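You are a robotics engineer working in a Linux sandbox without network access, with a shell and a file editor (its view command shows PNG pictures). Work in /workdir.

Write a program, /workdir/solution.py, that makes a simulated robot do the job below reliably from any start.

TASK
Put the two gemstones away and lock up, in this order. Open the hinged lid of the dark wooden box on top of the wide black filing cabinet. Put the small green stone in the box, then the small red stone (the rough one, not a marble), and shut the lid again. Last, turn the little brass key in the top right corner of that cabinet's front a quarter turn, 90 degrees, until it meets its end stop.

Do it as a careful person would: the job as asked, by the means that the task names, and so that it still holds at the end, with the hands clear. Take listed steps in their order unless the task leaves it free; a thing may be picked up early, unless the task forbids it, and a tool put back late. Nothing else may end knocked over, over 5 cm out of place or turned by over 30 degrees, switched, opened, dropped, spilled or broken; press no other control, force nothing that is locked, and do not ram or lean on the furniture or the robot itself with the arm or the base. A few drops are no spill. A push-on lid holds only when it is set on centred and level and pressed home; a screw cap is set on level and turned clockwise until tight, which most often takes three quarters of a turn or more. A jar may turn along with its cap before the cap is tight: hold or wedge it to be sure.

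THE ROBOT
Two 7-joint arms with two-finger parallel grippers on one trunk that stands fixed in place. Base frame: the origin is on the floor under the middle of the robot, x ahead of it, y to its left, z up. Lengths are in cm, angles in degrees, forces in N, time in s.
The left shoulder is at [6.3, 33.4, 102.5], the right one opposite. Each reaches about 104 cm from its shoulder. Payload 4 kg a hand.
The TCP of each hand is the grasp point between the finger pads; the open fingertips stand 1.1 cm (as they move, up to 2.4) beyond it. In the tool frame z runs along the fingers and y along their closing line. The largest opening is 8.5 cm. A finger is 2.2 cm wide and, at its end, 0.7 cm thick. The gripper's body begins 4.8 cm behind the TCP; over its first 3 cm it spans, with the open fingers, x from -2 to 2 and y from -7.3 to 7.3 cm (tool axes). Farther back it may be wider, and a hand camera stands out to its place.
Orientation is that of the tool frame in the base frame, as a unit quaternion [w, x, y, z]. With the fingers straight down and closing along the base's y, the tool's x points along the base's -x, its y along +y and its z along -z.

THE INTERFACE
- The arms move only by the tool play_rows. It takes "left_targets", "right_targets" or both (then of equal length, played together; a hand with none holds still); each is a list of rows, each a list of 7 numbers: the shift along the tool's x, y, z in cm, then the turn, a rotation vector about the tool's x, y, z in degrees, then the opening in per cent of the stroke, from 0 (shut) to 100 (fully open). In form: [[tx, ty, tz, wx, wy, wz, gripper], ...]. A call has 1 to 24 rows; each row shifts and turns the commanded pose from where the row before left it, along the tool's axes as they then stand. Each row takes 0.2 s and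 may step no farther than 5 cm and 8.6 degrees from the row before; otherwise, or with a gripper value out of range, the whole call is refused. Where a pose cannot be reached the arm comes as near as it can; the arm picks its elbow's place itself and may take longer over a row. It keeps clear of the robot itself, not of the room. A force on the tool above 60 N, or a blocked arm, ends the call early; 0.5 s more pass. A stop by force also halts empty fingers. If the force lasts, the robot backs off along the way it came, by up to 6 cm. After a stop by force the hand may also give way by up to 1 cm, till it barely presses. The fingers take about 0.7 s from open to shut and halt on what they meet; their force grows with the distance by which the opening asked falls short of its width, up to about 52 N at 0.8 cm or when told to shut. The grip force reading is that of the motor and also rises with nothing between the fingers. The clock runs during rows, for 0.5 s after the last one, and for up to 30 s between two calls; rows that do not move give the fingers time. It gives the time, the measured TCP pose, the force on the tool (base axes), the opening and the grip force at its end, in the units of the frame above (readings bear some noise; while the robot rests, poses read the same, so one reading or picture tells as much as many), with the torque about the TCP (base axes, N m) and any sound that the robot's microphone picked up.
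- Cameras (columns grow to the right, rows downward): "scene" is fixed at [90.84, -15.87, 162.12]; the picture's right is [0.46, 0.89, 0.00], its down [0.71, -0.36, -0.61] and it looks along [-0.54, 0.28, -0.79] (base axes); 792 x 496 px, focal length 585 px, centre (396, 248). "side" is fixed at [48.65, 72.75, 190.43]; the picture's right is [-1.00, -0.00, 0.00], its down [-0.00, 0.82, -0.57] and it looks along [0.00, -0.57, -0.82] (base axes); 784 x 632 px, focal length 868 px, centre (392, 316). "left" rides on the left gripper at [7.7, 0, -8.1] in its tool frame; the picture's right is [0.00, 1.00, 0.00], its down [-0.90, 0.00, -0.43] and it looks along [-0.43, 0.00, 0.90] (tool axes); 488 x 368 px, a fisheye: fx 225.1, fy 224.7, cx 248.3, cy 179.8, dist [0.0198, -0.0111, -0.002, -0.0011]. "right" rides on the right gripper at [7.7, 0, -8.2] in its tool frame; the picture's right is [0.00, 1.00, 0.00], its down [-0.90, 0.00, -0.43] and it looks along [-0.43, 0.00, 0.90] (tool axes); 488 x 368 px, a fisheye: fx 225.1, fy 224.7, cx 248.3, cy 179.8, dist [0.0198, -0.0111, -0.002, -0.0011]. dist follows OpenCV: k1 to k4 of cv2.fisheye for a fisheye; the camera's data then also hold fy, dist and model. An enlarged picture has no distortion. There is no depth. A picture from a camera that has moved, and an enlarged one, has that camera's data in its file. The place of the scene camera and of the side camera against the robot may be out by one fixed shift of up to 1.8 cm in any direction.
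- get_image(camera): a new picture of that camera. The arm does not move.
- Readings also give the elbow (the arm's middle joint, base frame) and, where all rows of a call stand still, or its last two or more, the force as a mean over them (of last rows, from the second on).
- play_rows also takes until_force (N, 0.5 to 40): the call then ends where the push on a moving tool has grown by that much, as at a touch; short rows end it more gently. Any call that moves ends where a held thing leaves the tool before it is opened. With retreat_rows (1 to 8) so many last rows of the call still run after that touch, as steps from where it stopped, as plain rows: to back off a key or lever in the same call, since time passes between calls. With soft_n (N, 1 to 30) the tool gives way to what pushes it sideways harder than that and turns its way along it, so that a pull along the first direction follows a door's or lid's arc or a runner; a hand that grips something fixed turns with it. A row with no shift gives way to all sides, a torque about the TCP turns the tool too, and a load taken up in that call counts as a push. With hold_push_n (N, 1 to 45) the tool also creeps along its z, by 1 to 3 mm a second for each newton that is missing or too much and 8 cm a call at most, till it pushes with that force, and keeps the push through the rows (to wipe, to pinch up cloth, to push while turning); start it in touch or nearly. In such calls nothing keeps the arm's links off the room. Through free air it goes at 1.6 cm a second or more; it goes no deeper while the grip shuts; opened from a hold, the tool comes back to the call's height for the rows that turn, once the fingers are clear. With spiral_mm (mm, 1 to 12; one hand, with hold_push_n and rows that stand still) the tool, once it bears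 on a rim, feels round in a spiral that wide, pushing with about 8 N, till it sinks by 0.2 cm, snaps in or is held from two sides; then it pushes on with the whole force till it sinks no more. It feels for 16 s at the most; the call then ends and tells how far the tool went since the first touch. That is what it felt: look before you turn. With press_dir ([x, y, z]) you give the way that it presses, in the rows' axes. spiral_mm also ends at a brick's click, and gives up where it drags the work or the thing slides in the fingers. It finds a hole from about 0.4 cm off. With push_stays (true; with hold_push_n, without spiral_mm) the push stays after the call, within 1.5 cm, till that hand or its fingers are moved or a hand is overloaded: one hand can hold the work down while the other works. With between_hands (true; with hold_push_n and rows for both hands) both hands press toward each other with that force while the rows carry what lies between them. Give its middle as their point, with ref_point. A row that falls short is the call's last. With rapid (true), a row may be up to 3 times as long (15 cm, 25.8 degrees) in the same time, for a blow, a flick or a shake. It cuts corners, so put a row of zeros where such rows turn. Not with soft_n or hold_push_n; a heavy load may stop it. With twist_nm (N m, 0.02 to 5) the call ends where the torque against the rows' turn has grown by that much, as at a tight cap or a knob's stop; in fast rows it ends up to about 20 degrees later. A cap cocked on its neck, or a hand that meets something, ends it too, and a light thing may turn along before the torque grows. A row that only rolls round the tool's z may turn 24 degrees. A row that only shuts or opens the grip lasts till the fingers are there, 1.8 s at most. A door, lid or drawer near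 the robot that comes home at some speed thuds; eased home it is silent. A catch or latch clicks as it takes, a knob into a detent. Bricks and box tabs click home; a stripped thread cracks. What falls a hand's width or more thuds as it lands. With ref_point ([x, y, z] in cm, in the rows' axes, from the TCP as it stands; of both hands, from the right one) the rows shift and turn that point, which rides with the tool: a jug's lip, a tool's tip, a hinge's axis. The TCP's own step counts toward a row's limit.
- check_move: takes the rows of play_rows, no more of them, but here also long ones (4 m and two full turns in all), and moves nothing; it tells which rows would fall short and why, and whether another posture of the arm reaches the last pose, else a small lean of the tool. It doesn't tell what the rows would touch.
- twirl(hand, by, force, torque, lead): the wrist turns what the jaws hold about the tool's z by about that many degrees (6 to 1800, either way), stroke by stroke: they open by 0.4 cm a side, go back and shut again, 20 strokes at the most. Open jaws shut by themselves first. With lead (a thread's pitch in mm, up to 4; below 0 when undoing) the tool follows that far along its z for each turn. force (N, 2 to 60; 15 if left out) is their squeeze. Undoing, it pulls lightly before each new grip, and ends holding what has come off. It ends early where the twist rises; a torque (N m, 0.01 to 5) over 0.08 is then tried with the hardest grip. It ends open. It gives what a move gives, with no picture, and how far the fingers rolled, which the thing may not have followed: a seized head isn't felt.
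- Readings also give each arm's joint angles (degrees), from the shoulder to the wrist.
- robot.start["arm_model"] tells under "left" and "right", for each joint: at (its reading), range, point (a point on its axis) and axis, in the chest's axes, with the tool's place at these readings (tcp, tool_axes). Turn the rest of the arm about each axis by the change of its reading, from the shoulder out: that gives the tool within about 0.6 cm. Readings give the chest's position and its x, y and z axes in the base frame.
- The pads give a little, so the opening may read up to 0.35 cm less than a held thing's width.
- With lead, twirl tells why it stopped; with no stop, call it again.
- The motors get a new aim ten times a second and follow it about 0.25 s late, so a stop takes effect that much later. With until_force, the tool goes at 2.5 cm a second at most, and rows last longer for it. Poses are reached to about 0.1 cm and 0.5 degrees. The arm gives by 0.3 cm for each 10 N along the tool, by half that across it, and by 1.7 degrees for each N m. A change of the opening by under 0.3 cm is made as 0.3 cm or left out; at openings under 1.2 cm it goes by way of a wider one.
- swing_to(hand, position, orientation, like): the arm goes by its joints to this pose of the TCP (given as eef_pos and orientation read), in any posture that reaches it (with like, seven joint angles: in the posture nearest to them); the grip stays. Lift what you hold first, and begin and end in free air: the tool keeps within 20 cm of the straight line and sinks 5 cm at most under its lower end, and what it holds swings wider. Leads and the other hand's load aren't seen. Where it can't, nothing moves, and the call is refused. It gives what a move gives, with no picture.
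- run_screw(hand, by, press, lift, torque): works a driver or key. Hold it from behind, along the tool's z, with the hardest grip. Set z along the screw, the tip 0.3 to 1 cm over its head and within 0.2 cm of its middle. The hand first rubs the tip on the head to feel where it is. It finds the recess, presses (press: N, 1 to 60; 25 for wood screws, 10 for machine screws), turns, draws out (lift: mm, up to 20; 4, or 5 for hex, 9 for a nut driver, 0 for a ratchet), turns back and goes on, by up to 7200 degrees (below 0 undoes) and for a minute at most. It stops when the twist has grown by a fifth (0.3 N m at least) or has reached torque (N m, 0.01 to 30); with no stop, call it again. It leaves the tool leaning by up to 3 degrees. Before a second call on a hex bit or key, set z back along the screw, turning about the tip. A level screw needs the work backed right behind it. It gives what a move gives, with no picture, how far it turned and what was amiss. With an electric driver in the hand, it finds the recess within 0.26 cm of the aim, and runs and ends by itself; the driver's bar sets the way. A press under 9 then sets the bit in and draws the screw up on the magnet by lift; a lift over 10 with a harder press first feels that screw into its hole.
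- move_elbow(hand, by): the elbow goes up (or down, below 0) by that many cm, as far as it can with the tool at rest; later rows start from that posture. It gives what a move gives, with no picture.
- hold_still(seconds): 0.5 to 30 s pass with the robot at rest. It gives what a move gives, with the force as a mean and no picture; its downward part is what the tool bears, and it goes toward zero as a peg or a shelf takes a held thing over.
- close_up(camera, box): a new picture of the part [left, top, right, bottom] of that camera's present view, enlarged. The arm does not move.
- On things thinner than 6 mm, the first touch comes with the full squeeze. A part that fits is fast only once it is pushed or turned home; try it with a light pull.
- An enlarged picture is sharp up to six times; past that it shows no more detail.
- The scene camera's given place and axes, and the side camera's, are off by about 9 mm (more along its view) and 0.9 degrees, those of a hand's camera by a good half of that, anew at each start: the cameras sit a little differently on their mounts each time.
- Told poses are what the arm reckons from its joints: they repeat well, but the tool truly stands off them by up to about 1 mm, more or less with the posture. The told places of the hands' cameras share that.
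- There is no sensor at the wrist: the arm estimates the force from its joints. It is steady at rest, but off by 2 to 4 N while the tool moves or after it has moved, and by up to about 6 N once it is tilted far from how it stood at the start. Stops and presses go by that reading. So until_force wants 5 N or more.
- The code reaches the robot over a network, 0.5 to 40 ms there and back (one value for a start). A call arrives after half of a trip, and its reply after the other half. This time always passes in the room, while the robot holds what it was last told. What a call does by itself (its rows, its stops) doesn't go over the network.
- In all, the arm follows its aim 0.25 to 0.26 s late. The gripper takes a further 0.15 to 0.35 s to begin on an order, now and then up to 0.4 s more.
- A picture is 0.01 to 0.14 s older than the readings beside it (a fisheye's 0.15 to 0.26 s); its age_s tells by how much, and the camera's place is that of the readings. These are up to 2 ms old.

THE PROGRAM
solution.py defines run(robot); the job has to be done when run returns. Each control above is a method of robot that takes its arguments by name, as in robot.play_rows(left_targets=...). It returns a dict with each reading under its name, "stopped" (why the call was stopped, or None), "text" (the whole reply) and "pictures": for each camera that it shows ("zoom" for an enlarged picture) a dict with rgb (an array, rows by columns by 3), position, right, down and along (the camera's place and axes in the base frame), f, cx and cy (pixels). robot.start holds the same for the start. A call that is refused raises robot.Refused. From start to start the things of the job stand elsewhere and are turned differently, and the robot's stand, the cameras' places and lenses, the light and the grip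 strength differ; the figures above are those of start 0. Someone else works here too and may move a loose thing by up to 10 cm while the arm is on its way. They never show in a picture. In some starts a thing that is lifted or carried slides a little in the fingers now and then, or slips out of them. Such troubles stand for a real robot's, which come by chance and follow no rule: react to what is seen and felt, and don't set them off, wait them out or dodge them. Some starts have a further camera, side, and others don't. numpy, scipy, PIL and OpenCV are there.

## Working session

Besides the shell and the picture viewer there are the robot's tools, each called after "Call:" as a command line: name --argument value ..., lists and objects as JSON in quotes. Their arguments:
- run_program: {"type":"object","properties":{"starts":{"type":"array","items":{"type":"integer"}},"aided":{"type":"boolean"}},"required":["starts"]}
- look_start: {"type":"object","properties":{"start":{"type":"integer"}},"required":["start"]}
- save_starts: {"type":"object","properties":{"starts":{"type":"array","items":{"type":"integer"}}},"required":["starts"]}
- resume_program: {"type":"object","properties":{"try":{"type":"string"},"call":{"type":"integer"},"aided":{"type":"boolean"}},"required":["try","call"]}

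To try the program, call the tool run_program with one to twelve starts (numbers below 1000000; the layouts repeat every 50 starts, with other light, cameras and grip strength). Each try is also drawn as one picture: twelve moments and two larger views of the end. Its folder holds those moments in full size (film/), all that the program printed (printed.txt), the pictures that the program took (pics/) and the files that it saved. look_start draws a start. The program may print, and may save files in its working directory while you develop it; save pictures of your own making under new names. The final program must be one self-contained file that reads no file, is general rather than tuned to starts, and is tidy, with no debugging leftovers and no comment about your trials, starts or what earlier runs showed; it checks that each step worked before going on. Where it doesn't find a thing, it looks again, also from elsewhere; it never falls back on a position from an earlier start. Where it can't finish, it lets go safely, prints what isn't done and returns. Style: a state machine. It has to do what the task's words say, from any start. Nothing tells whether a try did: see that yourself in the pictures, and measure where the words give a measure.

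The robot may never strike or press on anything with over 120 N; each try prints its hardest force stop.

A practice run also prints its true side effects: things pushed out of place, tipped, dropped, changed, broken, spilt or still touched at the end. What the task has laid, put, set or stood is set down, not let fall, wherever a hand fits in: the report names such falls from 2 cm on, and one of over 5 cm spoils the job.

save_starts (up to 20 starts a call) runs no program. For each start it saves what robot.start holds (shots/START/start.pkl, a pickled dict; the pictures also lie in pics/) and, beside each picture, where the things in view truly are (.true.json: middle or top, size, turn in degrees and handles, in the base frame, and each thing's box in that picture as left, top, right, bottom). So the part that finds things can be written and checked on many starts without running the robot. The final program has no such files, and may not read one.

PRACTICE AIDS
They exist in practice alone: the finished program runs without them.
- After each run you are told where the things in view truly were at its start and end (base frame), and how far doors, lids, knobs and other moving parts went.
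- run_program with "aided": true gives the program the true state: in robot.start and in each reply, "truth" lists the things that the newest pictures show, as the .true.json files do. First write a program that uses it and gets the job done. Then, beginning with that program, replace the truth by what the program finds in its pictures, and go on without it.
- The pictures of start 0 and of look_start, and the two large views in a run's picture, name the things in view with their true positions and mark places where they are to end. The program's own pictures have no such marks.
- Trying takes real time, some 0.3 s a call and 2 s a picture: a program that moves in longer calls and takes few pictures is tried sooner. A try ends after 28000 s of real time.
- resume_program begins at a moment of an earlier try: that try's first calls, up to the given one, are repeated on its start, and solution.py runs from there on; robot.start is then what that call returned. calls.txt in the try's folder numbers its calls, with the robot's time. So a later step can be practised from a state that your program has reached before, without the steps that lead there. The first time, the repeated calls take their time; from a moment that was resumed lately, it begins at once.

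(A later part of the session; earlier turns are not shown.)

```bash
cd /workdir && sed -n 360,467p src/10_geometry.py; sed -n 1,222p src/20_planning.py
```

```text
             ((0, 0, -22), (0, 0, -26), 4.6)]
    centres, radii = [], []
    for a, b, r in rods:
        count = 1 + int(np.ceil(np.linalg.norm(np.subtract(a, b)) / max(1.3 * r, 0.9)))
        centres.extend(np.linspace(a, b, count))
        radii.extend([r] * count)
    return np.array(centres), np.array(radii)


def fewer_balls(centres, radii, cell=3.2):
    """Larger balls that each enclose those within one cell of a lattice."""
    groups = np.unique(np.round(centres / cell), axis=0, return_inverse=True)[1].ravel()
    members = [groups == group for group in np.unique(groups)]
    middles = np.array([(centres[some].min(0) + centres[some].max(0)) / 2 for some in members])
    reaches = np.linalg.norm(centres - middles[groups], axis=1) + radii
    return middles, np.array([reaches[some].max() for some in members])


def hand_clearance(poses, balls, solids):
    return clearance(apply(poses, balls[0]), balls[1], solids)


def pads(gap):
    """The two finger pads as blocks in the tool's frame."""
    half = np.array([PAD_HALF_WIDTH, PAD_THICKNESS / 2, PAD_LENGTH / 2])
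    return [Block(shift([0, side * (gap / 2 + half[1]), fingertip(gap) - half[2]]), half) for side in (1, -1)]


class Chain:
    """The kinematics of one arm, for many postures at once."""

    def __init__(self, start, side):
        model = start["arm_model"][side]
        chest = shift(start["chest position"])
        chest[:3, :3] = np.transpose(start["chest axes"])
        self.zero, self.limits = np.array(model["at"]), np.array(model["range"])
        self.points = apply(chest, np.array(model["point"]))
        self.axes = unit(np.array(model["axis"]) @ chest[:3, :3].T)
        self.crosses = np.array([np.cross(axis, np.eye(3)).T for axis in self.axes])
        self.tool = read_pose(start, side)
        self.shoulder = self.points[1]
        self.trunk = [block_between(chest, (-9, -48, -36), (16, 48, -28)), Column(apply(chest, [-6, 0, -30.]), 100, 6)]

    def forward(self, joints):
        """The tool's poses, and each joint's place and axis."""
        angles = np.radians(joints - self.zero)[..., None, None]
        steps = np.eye(3) + np.sin(angles) * self.crosses + (1 - np.cos(angles)) * (self.crosses @ self.crosses)
        pose = shift(np.zeros(joints.shape[:-1] + (3,)))
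        places, axes = [], []
        for j, point in enumerate(self.points):
            places.append(apply(pose, point))
            axes.append(pose[..., :3, :3] @ self.axes[j])
            pose[..., :3, :3] = pose[..., :3, :3] @ steps[..., j, :, :]
            pose[..., :3, 3] = places[-1] - pose[..., :3, :3] @ point
        return pose @ self.tool, np.stack(places, -2), np.stack(axes, -2)

    def inverse(self, poses, joints, rounds, pull=0.0):
        """Postures near the given ones that reach the poses, and what they miss by.

        With pull, the arm's spare freedom is used to centre its joints and raise its elbow.
        """
        for count in range(rounds + 1):
            tool, places, axes = self.forward(joints)
            twist = Rotation.from_matrix(poses[:, :3, :3] @ np.swapaxes(tool[:, :3, :3], 1, 2)).as_rotvec()
            error = np.concatenate([place_of(poses) - place_of(tool), 25 * twist], 1)
            if count == rounds:
                return joints, np.linalg.norm(error, axis=1)
            rates = np.concatenate([np.cross(axes, place_of(tool)[:, None] - places), 25 * axes], 2)
            wish = np.zeros_like(joints)
            if pull and count < rounds - 5:
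                centred = (joints - self.limits.mean(1)) / (np.ptp(self.limits, axis=1) / 2)
                wish = -pull * centred ** 5
                wish[:, :3] += pull / 100 * np.cross(axes[:, :3], places[:, 3:4] - places[:, :3])[..., 2]
            error = error - np.einsum("nj,njk->nk", wish, rates)
            amounts = np.linalg.solve(np.swapaxes(rates, 1, 2) @ rates + 0.3 * np.eye(6), error[..., None])
            step = np.degrees(wish + (rates @ amounts)[..., 0])
            step *= np.minimum(1, 25 / (np.abs(step).max(1, keepdims=True) + 1e-9))
            joints = np.clip(joints + step, self.limits[:, 0] + 2, self.limits[:, 1] - 2)

    def track(self, paths, joints):
        """The postures along each path, from postures at the paths' beginnings, and the worst miss."""
        postures, worst = [], np.zeros(len(paths))
        for k in range(paths.shape[1]):
            joints, miss = self.inverse(paths[:, k], joints, 5)
            postures.append(joints)
            worst = np.maximum(worst, miss)
        return np.stack(postures, 1), worst

    def margin(self, joints):
        return np.minimum(joints - self.limits[:, 0], self.limits[:, 1] - joints).min(-1)

    def stretch(self, poses):
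        """How far the wrist would be beyond its reach."""
        return np.linalg.norm(apply(poses, -WRIST_BACK * Z) - self.shoulder, axis=-1) - WRIST_REACH

    def link_balls(self, joints):
        """The wrist, the forearm and the outer half of the upper arm as balls."""
        places = self.forward(joints)[1]
        forearm = np.linspace(places[..., 5, :], places[..., 3, :], 8, axis=-2)
        upper = np.linspace(places[..., 3, :], places[..., 2, :], 5, axis=-2)[..., 1:, :]
        return np.concatenate([forearm, upper], -2), np.array([6.0] + [4.8] * 5 + [5.5, 7.0, 5.5, 5, 5, 5])


def read_pose(reply, side):
    pose = shift(reply[side + "_eef_pos"])
    pose[:3, :3] = Rotation.from_quat(np.roll(reply[side + "_orientation"], -1)).as_matrix()
    return pose


# ---------------------------------------------------------------- planning

@dataclass
class Plan:
    poses: np.ndarray       # the path, from the stand-off on
    joints: np.ndarray      # the posture at its beginning
    cost: float
    gap: float = 0.0        # the opening on the way in
    detail: object = None


def shortage(value, wanted):
    """0 where a value is as large as wanted, and 1 where there is nothing of it."""
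    return np.maximum(1 - value / wanted, 0)


def cheapest(plans):
    return min((plan for plan in plans if plan), key=lambda plan: plan.cost, default=None)


def pick_path(arm, paths, costs, solids, tries=240):
    """Of many tool paths, the cheapest that the arm can follow in one posture; its index is the detail."""
    chain = arm.chain
    costs = np.where(chain.stretch(paths).max(1) < 0, costs + arm.whim(len(costs)), np.inf)
    order = [i for i in np.argsort(costs)[:tries] if np.isfinite(costs[i])]
    best = None
    for begin in range(0, len(order), 30):
        if best and best.cost < costs[order[begin]] + 0.5:
            break
        seeds = arm.seeds()
        index = np.repeat(order[begin:begin + 30], len(seeds))
        joints, miss = chain.inverse(paths[index, 0], np.tile(seeds, (len(index) // len(seeds), 1)), 24, pull=0.5)
        index, joints = index[miss < 0.1], joints[miss < 0.1]
        if not len(index):
            continue
        postures, miss = chain.track(paths[index], joints)
        margin = chain.margin(postures).min(1)
        jump = np.abs(np.diff(postures, axis=1)).max((1, 2), initial=0)
        bend = np.abs(postures[..., 5]).min(1)
        room = clearance(*chain.link_balls(postures), solids + chain.trunk).min(1)
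        total = (costs[index] + 3 * shortage(margin, 25) ** 2 + 2 * shortage(bend, 25) + 4 * shortage(room, 4) ** 2
                 + (postures[:, 0, 5] < 0) + np.abs(joints - arm.joints).sum(1) / 350)
        total[(miss > 0.1) | (margin < 8) | (jump > 40) | (room < 0.7)] = np.inf
        i = total.argmin()
        if np.isfinite(total[i]) and (not best or total[i] < best.cost):
            best = Plan(paths[index[i]], joints[i], total[i], detail=index[i])
    return best


def stand_off(pose, distances, way=None):
    """Poses that lead up to a pose: along the tool, or along a given way."""
    way = -pose[..., :3, 2] if way is None else way
    return shift(np.asarray(distances, float)[:, None] * way[..., None, :]) @ pose[..., None, :, :]


@dataclass
class Pinch:
    """A hold on the tab by its two ends, on which the hand pivots while the lid swings.

    The pitch is the hand's angle about the hinge, from the lid's normal towards the tab; the lean
    tips the hand along the hinge; bite is how far the pads reach past the pivot, across and along them.
    """
    roll: float
    lean: float
    pitches: tuple
    pivot: tuple
    bite: tuple
    outward = 0.0

    def gap(self):
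        return 2 * TAB_HALF[1] * np.cos(np.radians(self.lean)) + 0.6 * abs(np.sin(np.radians(self.lean)))

    def openings(self):
        """On the way to the tab, and while it is held."""
        return self.gap() + 1.2, self.gap() - 0.2

    def in_lid(self, part):
        """The tool's pose in the lid's frame at this part of the swing."""
        pitch = self.pitches[0] + part * (self.pitches[1] - self.pitches[0])
        depth = fingertip(self.gap()) - self.bite[1] - TAB_HALF[1] * abs(np.sin(np.radians(self.lean)))
        across = (PAD_HALF_WIDTH - self.bite[0]) * np.cos(np.radians(self.roll))
        return (shift(self.pivot) @ spin(Y, pitch) @ spin(X, self.lean) @ hand_down(self.roll, 0)
                @ shift([across, 0, -depth]))


@dataclass
class Fork:
    """The tab lies loosely between the pads, one above it and one below; yaw is about the lid's normal."""
    roll: float
    yaw: float
    outward = 1.0

    def gap(self):
        return 1.3

    def openings(self):
        return 1.7, self.gap()

    def in_lid(self, part):
        side = np.sign(self.yaw)
        corner = [2 * LID_HALF[0] + 0.22, 0.9 * side * np.cos(np.radians(2 * self.yaw)), TAB_MIDDLE[2]]
        return (shift(corner + 0 * part[:, None]) @ spin(Z, self.yaw) @ along(Y, -side * PAD_HALF_WIDTH)
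                @ spin(Y, -90.0) @ spin(Z, self.roll) @ along(Z, -fingertip(self.gap())))


def swing_path(hold, box, target, count):
    """By two stand-offs to the tab, round the hinge to the target angle, and off the tab again."""
    parts = np.linspace(0, 1, count)
    lids = box.lid_frame(box.angle + parts * (target - box.angle))
    swing = lids @ hold.in_lid(parts)
    ways = unit(hold.outward * lids[:, :3, 0] - swing[:, :3, 2])
    near, away = stand_off(swing[0], [3.5], ways[0]), stand_off(swing[-1], [4.5], ways[-1])
    return np.concatenate([stand_off(near[0], [7], unit(ways[0] + Z)), near, swing, away])


def eased_swing(hold, box, target):
    """The swing in fine steps, which get very short where the lid comes home. While the lid stands up,
    a pinch bears down on the hinge a little, so that the loose box is not lifted."""
    angles = np.linspace(box.angle, target or 6.0, 25)[1:]
    if not target:
        angles = np.append(angles, np.linspace(5.0, 0.0, 16))
    sink = (1 - hold.outward) * 0.1 * np.clip((angles - 30) / 40, 0, 1)
    return box.lid_frame(angles) @ along(X, -sink) @ hold.in_lid((angles - box.angle) / (target - box.angle))


@functools.lru_cache(maxsize=None)
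def firmest_pinches(lean):
    """For each pair of pitches, the pinch with the deepest bite that keeps the pads off the lid between them."""
    pitches = np.array([-42, -38, -34, -29, -22, -12, 0, 12, 24, 40, 56, 72, 88, 102, 114, 124, 133, 141, 148.0])
    pivots = ((14.76, 0.0, 0.41), (14.87, 0.0, 0.51), (14.87, 0.0, 0.31))
    holds = list(itertools.product(pivots, itertools.product(*[(0.14, 0.22, 0.3, 0.4, 0.55, 0.8)] * 2)))
    x, y, z = grid(np.linspace(-1, 1, 15), (-1, 1), np.linspace(-1, 1, 25))
    rim = np.stack([x, y, z], -1)[(abs(x) == 1) | (z == 1)]
    lid, free, firmness = Block(shift(LID_MIDDLE), LID_HALF), [], []
    for pivot, bite in holds:
        pinch = Pinch(0.0, lean, (0, 1), pivot, bite)
        points = np.concatenate([apply(pad.frame, rim * pad.half) for pad in pads(pinch.gap())])
        poses, links = pinch.in_lid(pitches), hand_balls(round(pinch.openings()[0], 1), fingers=False)
        free.append(np.minimum(lid.distance(apply(poses, points)).min(1), hand_clearance(poses, links, [lid])) > 0.1)
        firmness.append(min(bite) + 0.1 * max(bite) + TAB_MIDDLE[0] + TAB_HALF[0] - pivot[0])
    blocked = np.cumsum(np.pad(~np.array(free), ((0, 0), (1, 0))), 1)
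    found = []
    for i, j in itertools.product(range(len(pitches)), repeat=2):
        scores = np.where(blocked[:, max(i, j) + 1] == blocked[:, min(i, j)], firmness, 0)
        if scores.max() > 0:
            found.append((scores.max(), Pinch(0.0, lean, (pitches[i], pitches[j]), *holds[scores.argmax()])))
    return found


def tab_holds(swing):
    """All holds that suit a swing of the lid by this angle, each with its cost."""
    for roll, yaw in itertools.product((90.0, -90.0), (15, 30, 45, 58, 68, 76, 82, 86)):
        for side in (1, -1):
            yield 1.0 + np.sin(np.radians(2 * yaw)) ** 2 + (yaw > 80), Fork(roll, side * yaw)
    for lean, roll in itertools.product((0, 10, -10, 19, -19, 26, -26), (0.0, 180.0)):
        for firmness, pinch in firmest_pinches(abs(lean)):
            pivoting = (pinch.pitches[1] - pinch.pitches[0]) / swing
            if -0.15 <= pivoting <= 1.4:
                cost = 12 * shortage(firmness, 0.8) ** 2 + (lean / 17) ** 2 + abs(pivoting)
                yield cost, replace(pinch, roll=roll, lean=lean)


def plan_lid(arm, scene, targets):
    """A hold that takes the lid to one of the target angles, each of which comes with a handicap."""
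    box, solids, best = scene.box, scene.solids(lid=False), None
    for target, handicap in targets:
        if best and best.cost < handicap + 2:
            break
        costs, holds = zip(*tab_holds(target - box.angle))
        paths = np.array([swing_path(hold, box, target, 9) for hold in holds])
        costs = handicap + np.array(costs) + 8 * np.maximum(paths[:, :, 2, 2].max(1), 0)
        costs[arm.chain.stretch(paths).max(1) > 0] = np.inf
        to_lid = np.linalg.inv(box.lid_frame(np.linspace(box.angle, target, 9)))
        for rank, i in enumerate(np.argsort(costs)):
            if rank > 400 or np.isinf(costs[i]):
                costs[i] = np.inf
                continue
            balls = hand_balls(round(holds[i].openings()[0], 1), fingers=False)
            room = hand_clearance(paths[i], balls, solids).min()
            off_lid = hand_clearance(to_lid @ paths[i, 2:-1], balls, [Block(shift(LID_MIDDLE), LID_HALF)]).min()
            off_box = hand_clearance(paths[i], hand_balls(round(holds[i].gap(), 1)), [box.body(Walls)]).min()
            costs[i] += 5 * shortage(room, 2.0) ** 2 + 2 * shortage(off_lid, 0.6) ** 2
            if room < 0.05 or off_lid < 0.05 or off_box < 0.05:
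                costs[i] = np.inf
        plan = pick_path(arm, paths, costs, solids)
        if plan:
            hold = holds[plan.detail]
            best = cheapest([best, replace(plan, gap=hold.openings()[0], detail=(hold, target))])
    return best


def stone_grasps(stone, top, heading, tilt):
    """Tool poses that hold a lying stone, with the fingertips just off the cabinet's top."""
    tip = fingertip(stone.breadth(heading + 90))
    sine, cosine = np.sin(np.radians(tilt)), np.cos(np.radians(tilt))
    slide = np.clip(0.8 * np.tan(np.radians(tilt)), -0.6, 0.6)
    depth = (stone.middle[2] - top - 0.3 - PAD_HALF_WIDTH * abs(sine) + slide * sine) / cosine
    return shift(stone.middle) @ hand_down(heading, tilt) @ shift(np.stack([slide, 0 * tip, depth - tip], -1))


def plan_pick(arm, scene, stone):
    """A way to a lying stone, by which the fingers take it across its narrow side if they can."""
    heading, tilt, spare, upward = grid(stone.heading + np.arange(0, 360, 10), np.arange(-50, 51, 10), (2.2, 1.2), (0, 1))
    grasps = stone_grasps(stone, scene.top(), heading, tilt)
    way = unit(np.where(upward[:, None] > 0, Z, -grasps[:, :3, 2]))
    paths = stand_off(grasps, [9, 6, 3, 1.5, 0], way)
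    breadth = stone.breadth(heading + 90)
    gaps = np.round((breadth + spare) * 2) / 2
    others = scene.solids(but=[stone.name], furniture=False) + scene.furniture()[1:]
    room, above = np.full(len(paths), -1.0), np.zeros(len(paths))
    for gap in np.unique(gaps):
        some = (gaps == gap) & (arm.chain.stretch(paths).max(1) < 0)
        room[some] = hand_clearance(paths[some], hand_balls(gap), others).min(1)
        above[some] = hand_clearance(grasps[some], hand_balls(gap, fingers=False), scene.furniture()[:1])
    askew = np.radians(heading - stone.heading)
    costs = (3 * np.sin(2 * askew) ** 2 + 2 * (breadth - stone.width) + 9 * np.maximum(breadth - stone.firm, 0) + (tilt / 30) ** 2
             + (2.2 - spare) + 6 * shortage(room, 2.0) ** 2 + 0.1 * upward)
    costs[(room < 0.25) | (above < 0.8)] = np.inf
    plan = pick_path(arm, paths, costs, scene.solids())
    return plan and replace(plan, gap=gaps[plan.detail], detail=(heading[plan.detail], tilt[plan.detail]))
```

```bash
cd /workdir && cat src/60_job.py
```

```text
# ---------------------------------------------------------------- the job

class Job:
    """The state machine. Each state is a method that returns the next one, or None at the end."""
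    TRIES, STEPS = 5, 70

    def __init__(self, robot):
        self.robot = robot
        self.right, self.left = self.arms = Arm(robot, "right"), Arm(robot, "left")
        self.right.chain.trunk += self.left.at_rest()
        self.left.chain.trunk += self.right.at_rest()
        self.arm = self.right                       # the arm at work; the other one waits
        self.scene = Scene(stones=[Stone("green", 3.5, 2.8, 2.9, (-0.15, -0.35), on_rock=True),
                                   Stone("red", 4.0, 3.1, 4.2, (0.27, 0.4))])
        self.box_views = []                         # the last look at the whole box
        self.box_home = None                        # where it stood before it was touched
        self.way_out = []                           # poses that lead the hand back into the open
        self.key = self.key_stop = None             # the key as last seen, and its angle at the end stop
        self.lid_swings = self.box_slides = self.stone_shifts = 0
        self.box_lost = self.key_turned = False
        self.failures = Counter()

    def run(self):
        state = self.prepare
        for _ in range(self.STEPS):
            try:
                state = state()
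            except (Trouble, self.robot.Refused) as trouble:
                print(f"{state.__name__}: {trouble}")
                state = self.after_trouble(state)
            if state is None:
                break
        self.finish()

    def after_trouble(self, state):
        step = state.__name__, len(self.loose_stones())
        self.failures[step] += 1
        self.box_lost = state in (self.prepare, self.survey, self.inspect)
        for arm in self.arms:
            arm.doubt = 0.8 * (self.failures[step] - 1)
        return self.recover if self.failures[step] < self.TRIES else None

    def loose_stones(self):
        return [stone for stone in self.scene.stones if not stone.stowed]

    # -- moves and looks that the states share

    def best_plan(self, planner, good):
        """The arm for a task, with its plan: the one at work if it is good enough, else the better one."""
        offers = []
        for arm in [self.arm] if self.arm.load else self.arms:
            plan = planner(arm)
            if plan:
                offers.append((plan.cost + (arm is self.left), arm, plan))
                if plan.cost < good:
                    break
        return min(offers, key=lambda offer: offer[0])[1:] if offers else (None, None)

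    def go(self, arm, plan):
        """Brings an arm to the beginning of its plan."""
        if not plan:
            raise Trouble("neither arm can get there")
        if arm is not self.arm:
            self.arm.travel(self.arm.ready, self.scene)
            self.arm = arm
        arm.travel(plan.joints, self.scene)
        if not arm.load:
            arm.grip(plan.gap or STROKE)

    def withdraw(self):
        if self.way_out:
            poses, self.way_out = self.way_out, []
            self.arm.move(poses)

    def view_of(self, points, distance, towards=Z, apart=()):
        """Takes a camera to where it sees the points well."""
        points, eyes = points.reshape(-1, 3), [view.eye for view in apart]

        def planner(arm):
            return plan_look(arm, self.scene, points, distance, towards, eyes)

        plan = planner(self.arm)
        self.go(*((self.arm, plan) if plan and plan.cost < 9 else self.best_plan(planner, 9)))

    def overview(self, earlier, height=5.0):
        """A new view of the cabinet's top, above all of what the earlier ones did not show."""
        points = over_top(self.scene.cabinet, height, 4.0).reshape(-1, 3)
        if self.scene.box:
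            points = points[self.scene.box.body().distance(points) > 1]
        seen = sum((view.sees(points, self.scene.screens()) for view in earlier), np.zeros(len(points), int))
        self.view_of(np.repeat(points, np.where(seen > 0, 1, 4), axis=0), 50, apart=earlier)
        return self.arm.look()

    def refit_box(self, views, earlier=(), angles=()):
        """Measures the box anew from close by; it has to be about where it was."""
        box = track_box(views, self.scene.box, earlier, angles)
        if box is None:
            raise Trouble("the box is not where it was")
        self.scene.box, self.scene.lid_unsure = box, False
        if not self.lid_swings and not self.box_slides:
            self.box_home = box.frame

    def box_astray(self):
        """Whether the box stands so far from its home that it should be put back."""
        off = np.linalg.inv(self.box_home) @ self.scene.box.frame
        return np.linalg.norm(place_of(off)) > 2.5 or abs(heading_of(off)) > 15

    def check_stone(self, stone):
        """Makes sure that a stone still lies where it was measured, if the camera can see that place."""
        view = self.arm.look_at(stone.middle, 6)
        if view.sees(plane(shift(stone.middle), *[(-1, 0, 1)] * 2, 0.3), self.scene.screens()).all():
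            found = find_stone([view], self.scene, stone)
            if found is None or view.across(found, stone.spot) > 1.1:
                stone.middle = found
                raise Trouble(f"the {stone.name} stone is not where it was")

    def check_load(self):
        if self.arm.gap < 1.2:
            raise Trouble("the stone is not in the fingers")

    def let_go(self):
        self.arm.grip(self.arm.gap + 0.9)
        self.arm.load = None
        self.withdraw()

    # -- states

    def prepare(self):
        """Both arms take up their waiting places and check their cameras; they look for the cabinet."""
        views = []
        for arm in self.arms:
            arm.travel(arm.ready, self.scene)
            if arm.sight is None:
                arm.calibrate()
            views += [arm.sight, View(self.robot.start["pictures"][arm.side], arm.mount,
                                      read_pose(self.robot.start, arm.side), cast=arm.sight.cast)]
        self.scene.cabinet = find_cabinet(views)
        if self.scene.cabinet is None:
            raise Trouble("the cabinet is not in sight")
        return self.survey

    def survey(self):
        """Looks the whole top over, from new places till the box is found."""
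        scene, views = self.scene, []
        for count in range(1, 6):
            views.append(self.overview(views))
            if count == 1:
                continue
            if scene.box is None:
                cabinet = find_cabinet(views + [arm.sight for arm in self.arms])
                scene.cabinet = scene.cabinet if cabinet is None else cabinet
            scene.clutter = {"goblet": find_goblet(views, scene), "dish": find_dish(views, scene)}
            box = find_box(views[-3:], scene, (0.0, 60.0, 90.0) if self.lid_swings else (0.0,))
            if box:
                scene.box = box
                for stone in self.loose_stones():
                    stone.middle = None if stone is self.arm.load else find_stone(views, scene, stone)
                return self.inspect
        raise Trouble("the box is not in sight")

    def inspect(self):
        """Looks at the box from above: how its lid stands, and what is in it."""
        scene, box = self.scene, self.scene.box
        floor = plane(box.frame, *[np.linspace(-5, 5, 4)] * 2, BOX_FLOOR + 1.5).reshape(-1, 3)
        outline = np.concatenate([box.lid().grown(0.5).corners(), box.body().grown(0.5).corners()[::2]])
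        self.view_of(np.concatenate([floor, outline]) if box.angle else outline, 34)
        self.box_views = [self.arm.look(), self.arm.picture_of(apply(box.frame, 7 * Z), 12)]
        self.refit_box(self.box_views, angles=(0.0, 45.0, 70.0, 95.0) if self.lid_swings else (0.0,))
        for stone in scene.stones if scene.box.angle else ():
            found = None if stone is self.arm.load else find_stowed(self.box_views, scene.box, stone)
            if found is not None:
                stone.middle, stone.stowed = found, True
        return self.decide

    def decide(self):
        angle = self.scene.box.angle
        if self.arm.load:
            return self.stow_stone
        if self.loose_stones() and not self.lid_swings and self.box_slides < 2 and not self.box_astray():
            return self.fetch_box
        if self.loose_stones():
            return self.open_lid if angle < 62 or (angle < 86 and self.lid_swings < 2) else self.locate_stone
        if angle > 0:
            return self.shut_lid
        if self.box_astray() and self.box_slides < 5:
            return self.return_box
        return None if self.key_turned else self.turn_key

    def fetch_box(self):
        """Draws a box that is hard to reach a little nearer."""
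        place = handier_place(self.right, self.scene)
        return self.open_lid if place is None else self.slide_box(place)

    def return_box(self):
        return self.slide_box(self.box_home)

    def slide_box(self, place):
        arm, plan = self.best_plan(lambda arm: plan_slide(arm, self.scene, place), 5)
        self.box_slides += 1
        self.go(arm, plan)
        self.refit_box([arm.look()], self.box_views)
        self.way_out = [plan.poses[0]]
        arm.reach(plan.poses[1:2], step=1.0, until_force=12)
        arm.move([arm.pose] * 7 + [plan.poses[2]], step=0.65, turn=3.0, hold_push_n=12 + 2 * self.box_slides,
                 press_dir=(-Z @ arm.pose[:3, :3]).tolist())
        self.way_out = [along(Z, 7) @ arm.pose]
        self.scene.box = Box(shift(0.25 * (place_of(self.scene.box.frame) - place_of(place))) @ place)
        self.withdraw()
        return self.inspect

    def open_lid(self):
        angle = self.scene.box.angle
        targets = [target for target in LID_OPENINGS if target[0] > angle + 6]
        arm, plan = self.best_plan(lambda arm: plan_lid(arm, self.scene, targets), 5)
        if not plan and angle >= 62:
            self.lid_swings += 1
            return self.decide
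        self.swing_lid(arm, plan)
        return self.inspect

    def shut_lid(self):
        targets = [(0, 0)] + [(angle, 6) for angle in (60, 72) if angle < self.scene.box.angle - 12]
        self.swing_lid(*self.best_plan(lambda arm: plan_lid(arm, self.scene, targets), 5))
        return self.inspect

    def swing_lid(self, arm, plan):
        """Takes the lid by its tab to the plan's angle."""
        self.go(arm, plan)
        (hold, target), views = plan.detail, []
        for stage in (1, 2):
            views.append(arm.look_at(place_of(self.scene.box.tab().frame), 16 - 4 * stage))
            views += [arm.picture()] * (stage == 1)
            self.refit_box(views, self.box_views)
            path = swing_path(hold, self.scene.box, target, 22)
            if stage == 1:
                self.way_out = [arm.pose]
                arm.reach(path[1:2])
        arm.check(path[1::2])
        self.way_out.insert(0, path[1])
        arm.reach(path[1:3], step=0.5, until_force=12)
        arm.grip(hold.openings()[1])
        if isinstance(hold, Pinch) and arm.squeeze < 6:
            raise Trouble("the fingers missed the tab")
        box, self.scene.lid_unsure = self.scene.box, True
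        self.lid_swings += 1
        stopped = arm.move(eased_swing(hold, box, target))
        x, _, z = apply(np.linalg.inv(box.frame), place_of(arm.pose)) - HINGE
        self.scene.box = replace(box, angle=np.degrees(np.arctan2(z, x)).clip(0, 100) if stopped else float(target))
        off = arm.pose @ along(Z, -4.5) if stopped else shift(place_of(path[-1]) - place_of(path[-2])) @ arm.pose
        self.way_out = [off]
        if stopped:
            raise Trouble(f"the lid did not follow ({stopped})")
        arm.grip(hold.openings()[0])
        self.withdraw()

    def locate_stone(self):
        """Finds the next stone and measures it from above, with the cabinet behind it."""
        scene, stone, views = self.scene, self.loose_stones()[0], []
        while stone.middle is None:
            if len(views) == 5:
                raise Trouble(f"the {stone.name} stone is not in sight")
            views.append(self.overview(views, height=1.0))
            for missing in [each for each in self.loose_stones() if each.middle is None]:
                missing.middle = find_stone(views, scene, missing)
        outward = unit(stone.middle - apply(scene.cabinet, [25, 25, 0]))
        self.view_of(plane(shift(stone.middle), *[(-2.5, 0, 2.5)] * 2), 26, Z + 0.06 * scene.overhang(stone.middle, 4) * outward)
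        view = self.arm.look_at(stone.middle, 7)
        stone.spot = find_stone([view], scene, stone)
        measured = None if stone.spot is None else measure_stone(view, scene, stone)
        if measured is None:
            stone.middle = None
            raise Trouble(f"the {stone.name} stone is not where it was")
        stone.middle, stone.heading = measured
        return self.pick_stone

    def pick_stone(self):
        scene, stone = self.scene, self.loose_stones()[0]

        def planner(arm):
            plan = plan_pick(arm, scene, stone)
            if not plan:
                return None
            stow = plan_stow(arm, scene, stone, np.linalg.inv(plan.poses[-1]) @ stone.frame(), stone.width)
            return replace(plan, cost=plan.cost + (min(stow.cost, 12) if stow else 12))

        arm, plan = self.best_plan(planner, 6)
        self.go(arm, plan)
        self.check_stone(stone)
        self.way_out = list(plan.poses[2::-1])
        arm.reach(plan.poses[:3])
        arm.reach(plan.poses[3:], step=0.5, until_force=10)
        self.check_stone(stone)
        arm.grip(stone.firm - 0.1)
        arm.held = np.linalg.inv(arm.pose) @ stone.frame()
        if arm.gap > stone.firm and self.stone_shifts < 3:
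            return self.shift_stone
        arm.grip(0)
        self.check_load()
        arm.load, stone.middle, stone.handled = stone, None, True
        self.way_out = side_step(arm, scene, stone, 4.5, 0.0) or self.way_out
        self.withdraw()
        self.check_load()
        return self.stow_stone

    def shift_stone(self):
        """Slides a stone that sits askew in the fingers into the open, where it can be taken better."""
        arm, stone = self.arm, self.loose_stones()[0]
        self.stone_shifts += 1
        path = side_step(arm, self.scene, stone, 0.1, 13.0)
        if path:
            arm.move(path, step=1.0, until_force=12)
            self.way_out = [along(Z, 9) @ arm.pose]
            stone.middle = apply(arm.pose, place_of(arm.held)) - 0.1 * Z
        self.let_go()
        return self.locate_stone

    def stow_stone(self):
        scene, arm, stone = self.scene, self.arm, self.arm.load
        plan = plan_stow(arm, scene, stone, arm.held, arm.gap)
        if not plan or plan.detail > 1.8:
            better = plan_stow(self.left if arm is self.right else self.right, scene, stone, arm.held, arm.gap)
            if better and (not plan or better.detail < plan.detail - 0.5) and better.detail < 1.8:
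                return self.hand_over
        self.go(arm, plan)
        self.check_load()
        before = scene.box
        self.refit_box([arm.look(), arm.picture_of(apply(before.frame, BOX_HEIGHT * Z), 12)], self.box_views)
        poses = scene.box.frame @ np.linalg.inv(before.frame) @ plan.poses
        self.way_out = list(poses[-3::-1])
        arm.reach(poses[:3])
        self.check_load()
        arm.move([*poses[3:], along(Z, -0.4 * (plan.detail < 0.3)) @ poses[-1]], step=0.5, until_force=7)
        self.check_load()
        stone.fell = False
        self.let_go()
        return self.inspect

    def hand_over(self):
        """Lays the stone down where both arms reach it."""
        self.lay_down()
        return self.locate_stone

    def lay_down(self):
        scene, arm, stone = self.scene, self.arm, self.arm.load
        plan = plan_lay(arm, scene, stone, arm.held, self.arms)
        self.go(arm, plan)
        self.way_out = list(plan.poses[-2::-1])
        arm.move([*plan.poses, along(Z, -0.6) @ plan.poses[-1]], step=0.5, until_force=7)
        self.check_load()
        stone.middle = apply(arm.pose, place_of(arm.held)) * [1, 1, 0] + (scene.top() + STONE_HEIGHT / 2) * Z
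        self.let_go()

    def look_at_key(self, views):
        """Measures the key from two sides, and in the views given; returns all the views."""
        scene = self.scene
        corner = plane(scene.cabinet, (-4.0, -1.0), (1, 4, 8), -2.5)
        for towards in (-0.5 * X - Y + 0.6 * Z, -X + 0.6 * Z):
            self.view_of(corner, 24, towards)
            views = [*views, self.arm.look_at(corner.mean((0, 1)), 7)]
        self.key = find_key(views, scene.cabinet)
        if self.key is None:
            raise Trouble("the key is not in sight")
        return views

    def turn_key(self):
        """Turns the key by its bow, slowly at the end, till the fingers give at its stop."""
        views = self.look_at_key([])
        arm, plan = self.best_plan(lambda arm: plan_key(arm, self.scene, self.key), 9)
        self.go(arm, plan)
        self.key = key = track_key(views + [arm.look_at(place_of(self.key.frame), 5)], self.key)
        if self.key_stop is None:
            self.key_stop = key.angle + KEY_TURN
        slope, roll, lead = plan.detail
        begin = min(key.angle + 2 + lead, self.key_stop - 10)
        poses = functools.partial(key_poses, key.frame, slope, roll)
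        self.way_out = list(stand_off(poses(begin), [6]))
        arm.reach(stand_off(poses(begin), [3]))
        arm.reach([poses(begin)], step=0.5, until_force=12)
        arm.grip(0)
        angles = [*np.linspace(begin, self.key_stop - 6, 18)[1:], *self.key_stop + np.linspace(-4, 6, 7)]
        arm.move(poses(np.array(angles)), twist_nm=1.5)
        self.way_out = [arm.pose @ along(Z, -6)]
        arm.grip(plan.gap)
        self.withdraw()
        return self.check_key

    def check_key(self):
        self.look_at_key([self.arm.look_at(place_of(self.key.frame), 5)])
        if self.key.angle < self.key_stop - 7:
            raise Trouble(f"the key stands {self.key_stop - self.key.angle:.0f} degrees short of its stop")
        self.key_turned = True
        return self.decide

    def recover(self):
        """Frees the hand after trouble, and has things looked at again."""
        arm = self.arm
        arm.settle()
        if arm.load and arm.gap < 1.2:
            arm.load.fell, arm.load = place_of(arm.pose)[2] - self.scene.top() > 4, None
        if not arm.load and self.way_out:
            arm.grip(max(arm.gap + 1.0, arm.asked))
        self.withdraw()
        if self.scene.cabinet is None:
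            return self.prepare
        return self.survey if self.box_lost else self.inspect

    def finish(self):
        """Leaves the hands empty and clear, and tells what is not done."""
        for step in (self.recover, lambda: self.arm.load and self.lay_down(), lambda: self.arm.travel(self.arm.ready, self.scene)):
            try:
                step()
            except (Trouble, self.robot.Refused) as trouble:
                print(f"finish: {trouble}")
        undone = [f"the {stone.name} stone is not in the box" for stone in self.loose_stones()]
        undone += ["the lid is not shut"] * bool(self.scene.box and self.scene.box.angle)
        undone += ["the box is not back in its place"] * bool(self.box_home is not None and self.box_astray())
        undone += ["the key is not turned"] * (not self.key_turned)
        undone += [f"the {stone.name} stone was not set down but slipped into the box"
                   for stone in self.scene.stones if stone.stowed and stone.fell]
        print("Not done: " + "; ".join(undone) if undone else "Done.")


def run(robot):
    Job(robot).run()
```

```bash
cd /workdir && cat src/50_arm.py src/90_dev.py
```

```text
# ---------------------------------------------------------------- the arms

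class Arm:
    """One arm with its gripper and its camera."""
    SEEDS = np.array([[15, 30, swivel, 70, 0, bend, roll] for swivel, bend, roll in
                      [(0, 55, -120), (0, 55, 0), (0, 55, 120), (0, -45, -120), (0, -45, 0), (0, -45, 120),
                       (45, 55, -60), (-45, 55, 60)]], float)

    def __init__(self, robot, side):
        self.robot, self.side, self.chain = robot, side, Chain(robot.start, side)
        self.read(robot.start)
        self.asked, self.mount, self.sight = STROKE, np.eye(4), None
        self.load = self.held = None                # the stone in the fingers, and its frame in the tool's
        self.doubt, self.rng = 0.0, np.random.default_rng(4)
        rest = shift([34, np.sign(self.chain.shoulder[1]) * 33, 112]) @ hand_down(0.0, 37)
        self.ready = self.chain.inverse(rest[None], np.array([[20, -20, 0, 120, 0, 45, -30.0]]), 50, pull=0.5)[0][0]

    def at_rest(self):
        """The room that this arm takes up while it waits."""
        hand = apply(self.chain.forward(self.ready)[0], hand_balls(STROKE)[0])
        return [Cloud(self.chain.link_balls(self.ready)[0], 7.0), Cloud(hand, 4.0)]

    def balls(self):
        """The hand, with what it holds, as balls in the tool's frame."""
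        centres, radii = hand_balls(round(max(self.gap, self.asked), 1))
        if self.load:
            return np.vstack([centres, place_of(self.held)]), np.append(radii, self.load.length / 2)
        return centres, radii

    def seeds(self):
        return np.vstack([self.SEEDS, self.joints])

    def whim(self, count):
        """Noise on the costs of plans, so that a step that failed is tried in another way."""
        return self.doubt * self.rng.random(count)

    def read(self, reply):
        self.pose, self.joints = read_pose(reply, self.side), np.array(reply[self.side + "_joint angles"])
        self.gap, self.squeeze = reply[self.side + "_finger_gap"], reply[self.side + "_gripper_force"]
        return reply.get("stopped")

    def rows(self, poses, step, turn):
        rows, pose = [], self.pose
        for goal in poses:
            twist, way = turn_between(pose, goal), place_of(goal) - place_of(pose)
            count = int(np.ceil(max(np.linalg.norm(way) / step, np.linalg.norm(twist) / turn, 0.1)))
            for _ in range(count):
                rows.append([*map(float, [*way / count @ pose[:3, :3], *twist / count]), 100 * self.asked / STROKE])
                pose = shift(way / count) @ pose @ spin(twist / count, 1.0)
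        return rows

    def move(self, poses, step=3.0, turn=6.0, **stops):
        """Takes the tool straight through the poses; tells why it was stopped, if it was."""
        rows = self.rows(poses, step, turn)
        for begin in range(0, len(rows), 24):
            stopped = self.read(self.robot.play_rows(**{self.side + "_targets": rows[begin:begin + 24]}, **stops))
            if stopped:
                return stopped
        return None

    def reach(self, poses, **options):
        """As move, where nothing should be in the way."""
        stopped = self.move(poses, **options)
        if stopped or np.linalg.norm(place_of(self.pose) - place_of(poses[-1])) > 0.8:
            raise Trouble(f"the {self.side} hand did not get there ({stopped})")

    def check(self, poses):
        rows = self.rows(poses, 400, 360)
        if "every row is in reach" not in self.robot.check_move(**{self.side + "_targets": rows})["text"]:
            raise Trouble(f"the {self.side} arm cannot follow the path")

    def grip(self, gap):
        gap = float(np.clip(gap, 0, STROKE))
        if abs(gap - self.asked) > 0.05:
            self.asked = gap
            self.read(self.robot.play_rows(**{self.side + "_targets": [[0] * 6 + [100 * gap / STROKE]]}))

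    def swing(self, joints, splits=2):
        """Goes by the joints to a posture nearby."""
        pose, begin = self.chain.forward(joints)[0], self.joints
        if np.abs(joints - begin).max() < 1.5:
            return None
        try:
            reply = self.robot.swing_to(hand=self.side, position=place_of(pose).tolist(), like=joints.tolist(),
                                        orientation=np.roll(Rotation.from_matrix(pose[:3, :3]).as_quat(), 1).tolist())
        except self.robot.Refused:
            if not splits:
                return self.reach([pose])
            self.swing((begin + joints) / 2, splits - 1)
            return self.swing(joints, splits - 1)
        if self.read(reply):
            raise Trouble(f"the {self.side} arm was stopped on its way ({reply['stopped']})")

    def travel(self, joints, scene):
        """Goes round everything in the scene to a posture."""
        for via in plan_transit(self, scene, joints):
            hops = int(np.ceil(np.max(np.abs(via - self.joints) / [40, 40, 40, 40, 60, 60, 190]) - 0.01))
            for posture in np.linspace(self.joints, via, hops + 1)[1:]:
                self.swing(posture)

    def settle(self):
        self.read(self.robot.hold_still(seconds=0.5))

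    def picture(self, box=None):
        """A view through the hand's camera; with box, that part of it enlarged."""
        if box is None:
            picture = self.robot.get_image(camera=self.side)["pictures"][self.side]
        else:
            picture = self.robot.close_up(camera=self.side, box=box)["pictures"]["zoom"]
        return View(picture, self.mount, self.pose, self.gap, self.sight and self.sight.cast, bool(self.load))

    def look(self):
        self.settle()
        return self.picture()

    def look_at(self, point, radius):
        self.settle()
        return self.picture_of(point, radius)

    def picture_of(self, point, radius):
        """An enlarged view of the room round a point."""
        point = apply(self.sight.tool @ np.linalg.inv(self.pose), point)
        size = np.array(self.sight.rgb.shape[1::-1])
        half = np.clip(radius * self.sight.scale(point), 35, 100)
        middle = np.clip(self.sight.project(point), half + 25, size - half - 25)
        return self.picture([int(edge) for edge in (*middle - half, *middle + half)])

    def calibrate(self):
        """Finds how the camera truly sits on the hand, from where it sees the fingers. Where they do not
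        stand out well, the hand rolls to see them against something else."""
        fits = []
        for roll in (0, 40, -40):
            self.swing(self.ready + roll * np.eye(7)[6])
            views = []
            for gap in (0, STROKE):
                self.grip(gap)
                self.settle()
                views.append(self.picture([134, 146, 362, 340]))
            fits.append(fit_mount(*views))
            if fits[-1][1] > 0.7:
                break
        self.swing(self.ready)
        mount, agreeing = best_fit(fits)
        if agreeing < 0.5:
            raise Trouble(f"the {self.side} camera does not see the fingers clearly")
        self.mount = mount
        self.sight = self.look()

# ---- dev only
import pickle, time, traceback, copy
TRUTH = False
np.set_printoptions(precision=2, suppress=True, linewidth=200)
class Spy:
    def __init__(s, robot):
        s.r=robot; s.start=robot.start; s.Refused=robot.Refused; s.truth={}; s.t=0; s.n=0; s.f=open('log.txt','w'); s.views=[]; s.take(robot.start); s.depth=0
    def take(s,r):
        for t in r.get('truth') or []: s.truth[t['name']]=t
    def log(s,*a): print(f'{s.t:6.1f} #{s.n}',*a,file=s.f,flush=True)
    def __getattr__(s,name):
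        def call(**k):
            s.n+=1
            try: r=getattr(s.r,name)(**k)
            except s.Refused as e: s.log('  REFUSED',name,str(e)[:200]); raise
            s.take(r); s.t=r.get('time_s',s.t)
            h=k.get('hand') or ('left' if 'left_targets' in k else 'right')
            if name=='play_rows':
                rows=k[h+'_targets']; snd=[l for l in r['text'].split('\n') if 'sound' in l.lower() or 'heard' in l.lower()]
                s.log('  .rows',h[0],len(rows),f'g{rows[-1][-1]:.0f}','F',r[h+'_contact_force'],'T',r[h+'_wrist_torque'],'gap',r[h+'_finger_gap'],r[h+'_gripper_force'],(r['stopped'] or '')[:150],*snd)
            if name=='swing_to': s.log('  .swing',h[0],np.array(k['position']).round(),'dq',int(np.abs(np.array(r[h+'_joint angles'])-k['like']).max()),r['stopped'] or '')
            if name=='check_move' and 'every row' not in r['text']: s.log('  CHECK',r['text'][:400])
            return r
        return call
def _tbox(T):
    b=T.get('keepsake box'); l=T.get('keepsake box lid')
    if not (b and l): return None
    a=np.array(l['axis']); h1=np.degrees(np.arctan2(a[0],-a[1])); h=b['yaw']-90.; h+=0.5*((h1-h+180)%360-180)
    B=Box(standing([*b['centre'][:2],h]),float(l['now']) if l['now']>.5 else 0.)
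    e=np.mean([np.zeros(3),np.array(l['pivot'])-place_of(B.lid_frame()),np.array(l['handles'][0])-apply(B.lid_frame(),[14.7,0,.4])],0)
    return Box(shift(e*[1,1,0])@B.frame,B.angle)
def _short(x):
    if isinstance(x,Plan): return f'Plan c{x.cost:.1f} gap{x.gap:.1f} {x.detail} q{x.joints.round()}'.replace('np.float64','').replace('np.int64','')
    if isinstance(x,Box):
        v=box_values(x); t=_tbox(SPY.truth)
        if not t: return f'Box{v}'
        d=v-box_values(t); d[2]=(d[2]+180)%360-180
        return f"Box true{box_values(t).round(1)} err{d.round(1)} tab{t.tab().local(place_of(x.tab().frame))}"
    if isinstance(x,Key):
        k=SPY.truth.get('filing cabinet key')
        return f'Key{place_of(x.frame)} {x.angle:.1f}'+(f" err{place_of(x.frame)-k['handles'][0]} now {k['now']}" if k else '')
    if isinstance(x,(tuple,list)): return '('+', '.join(map(_short,x[:1] if x and isinstance(x[0],Column) else x[:3]))+')'
    if isinstance(x,Column): return f'Col{x.foot}'
    if isinstance(x,np.ndarray): return str(x[:3,3] if x.shape==(4,4) else x)
    if isinstance(x,float): return f'{x:.2f}'
    return str(x)
def _true(name,a,r,tr):
    t=_tbox(SPY.truth)
    if name=='find_box' and t: return t
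    if name=='track_box' and t: return t
    return r
CALLS=[]; SCORES=[]; _bf=best_fit
def best_fit(fits):
    r=_bf(fits); SCORES.append(r[1]); return r
def _wrap(name):
    f=globals()[name]
    def g(*a,**k):
        if SPY.depth: return f(*a,**k)
        keep=name[:4] in('find','meas','trac')
        if keep: CALLS.append((name,SPY.t,[[getattr(v,'idx',None) for v in x] if isinstance(x,list) and x and isinstance(x[0],View) else x.idx if isinstance(x,View) else _plain(x) for x in a],copy.deepcopy(SPY.truth)))
        t=time.process_time(); SPY.depth+=1; SCORES.clear()
        try: r=f(*a,**k)
        finally: SPY.depth-=1
        who=a[0].side[0] if isinstance(a[0],Arm) else ''
        st=[x for x in a if isinstance(x,Stone)]; tr=st and SPY.truth.get({'green':'malachite stone','red':'jasper stone'}[st[0].name])
        SPY.log(' ',name,who,f'[{len(CALLS)-1}]' if keep else '',_short(r) if name!='plan_transit' else len(r),*( [st[0].name] if st else []),*(['true',tr['centre'],tr['yaw']] if tr and keep else []),f'{time.process_time()-t:.1f}s',f'score {np.array(SCORES[-2:])}' if name[-4:] in('_box','_key') and keep else '')
        return _true(name,a,r,tr) if TRUTH else r
    globals()[name]=g
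def _plain(x):
    if isinstance(x,(Box,Stone,Scene,Column,Key)): return (type(x).__name__,{k:_plain(v) for k,v in vars(x).items()})
    if isinstance(x,dict): return {k:_plain(v) for k,v in x.items()}
    if isinstance(x,list): return [_plain(v) for v in x]
    return x
for _n in 'fit_mount find_cabinet find_box track_box find_goblet find_dish find_stone find_stowed measure_stone find_key track_key handier_place plan_slide plan_lid plan_pick plan_stow plan_lay plan_key plan_look plan_transit'.split(): _wrap(_n)
_vinit=View.__init__
def _vi(s,picture,*a,**k):
    _vinit(s,picture,*a,**k); s.idx=len(SPY.views); SPY.views.append((picture,a,k,SPY.t))
View.__init__=_vi
def _state(name):
    f=getattr(Job,name)
    def g(self):
        SPY.log(name.upper())
        try: return f(self)
        except Trouble as e: SPY.log('TROUBLE',e); raise
    g.__name__=name; setattr(Job,name,g)
for _n in 'prepare survey inspect fetch_box return_box open_lid shut_lid locate_stone pick_stone shift_stone stow_stone hand_over turn_key check_key recover finish'.split():
    if hasattr(Job,_n): _state(_n)
def run(robot):
    global SPY
    SPY=Spy(robot)
    try: Job(SPY).run()
    except Exception: SPY.log(traceback.format_exc()); print(traceback.format_exc()[-600:])
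    finally:
        for p,*_ in SPY.views: p['rgb']=cv2.imencode('.png',p['rgb'])[1] if p['rgb'].ndim==3 else p['rgb']
        pickle.dump((SPY.views,CALLS),open('views.pkl','wb'))
```

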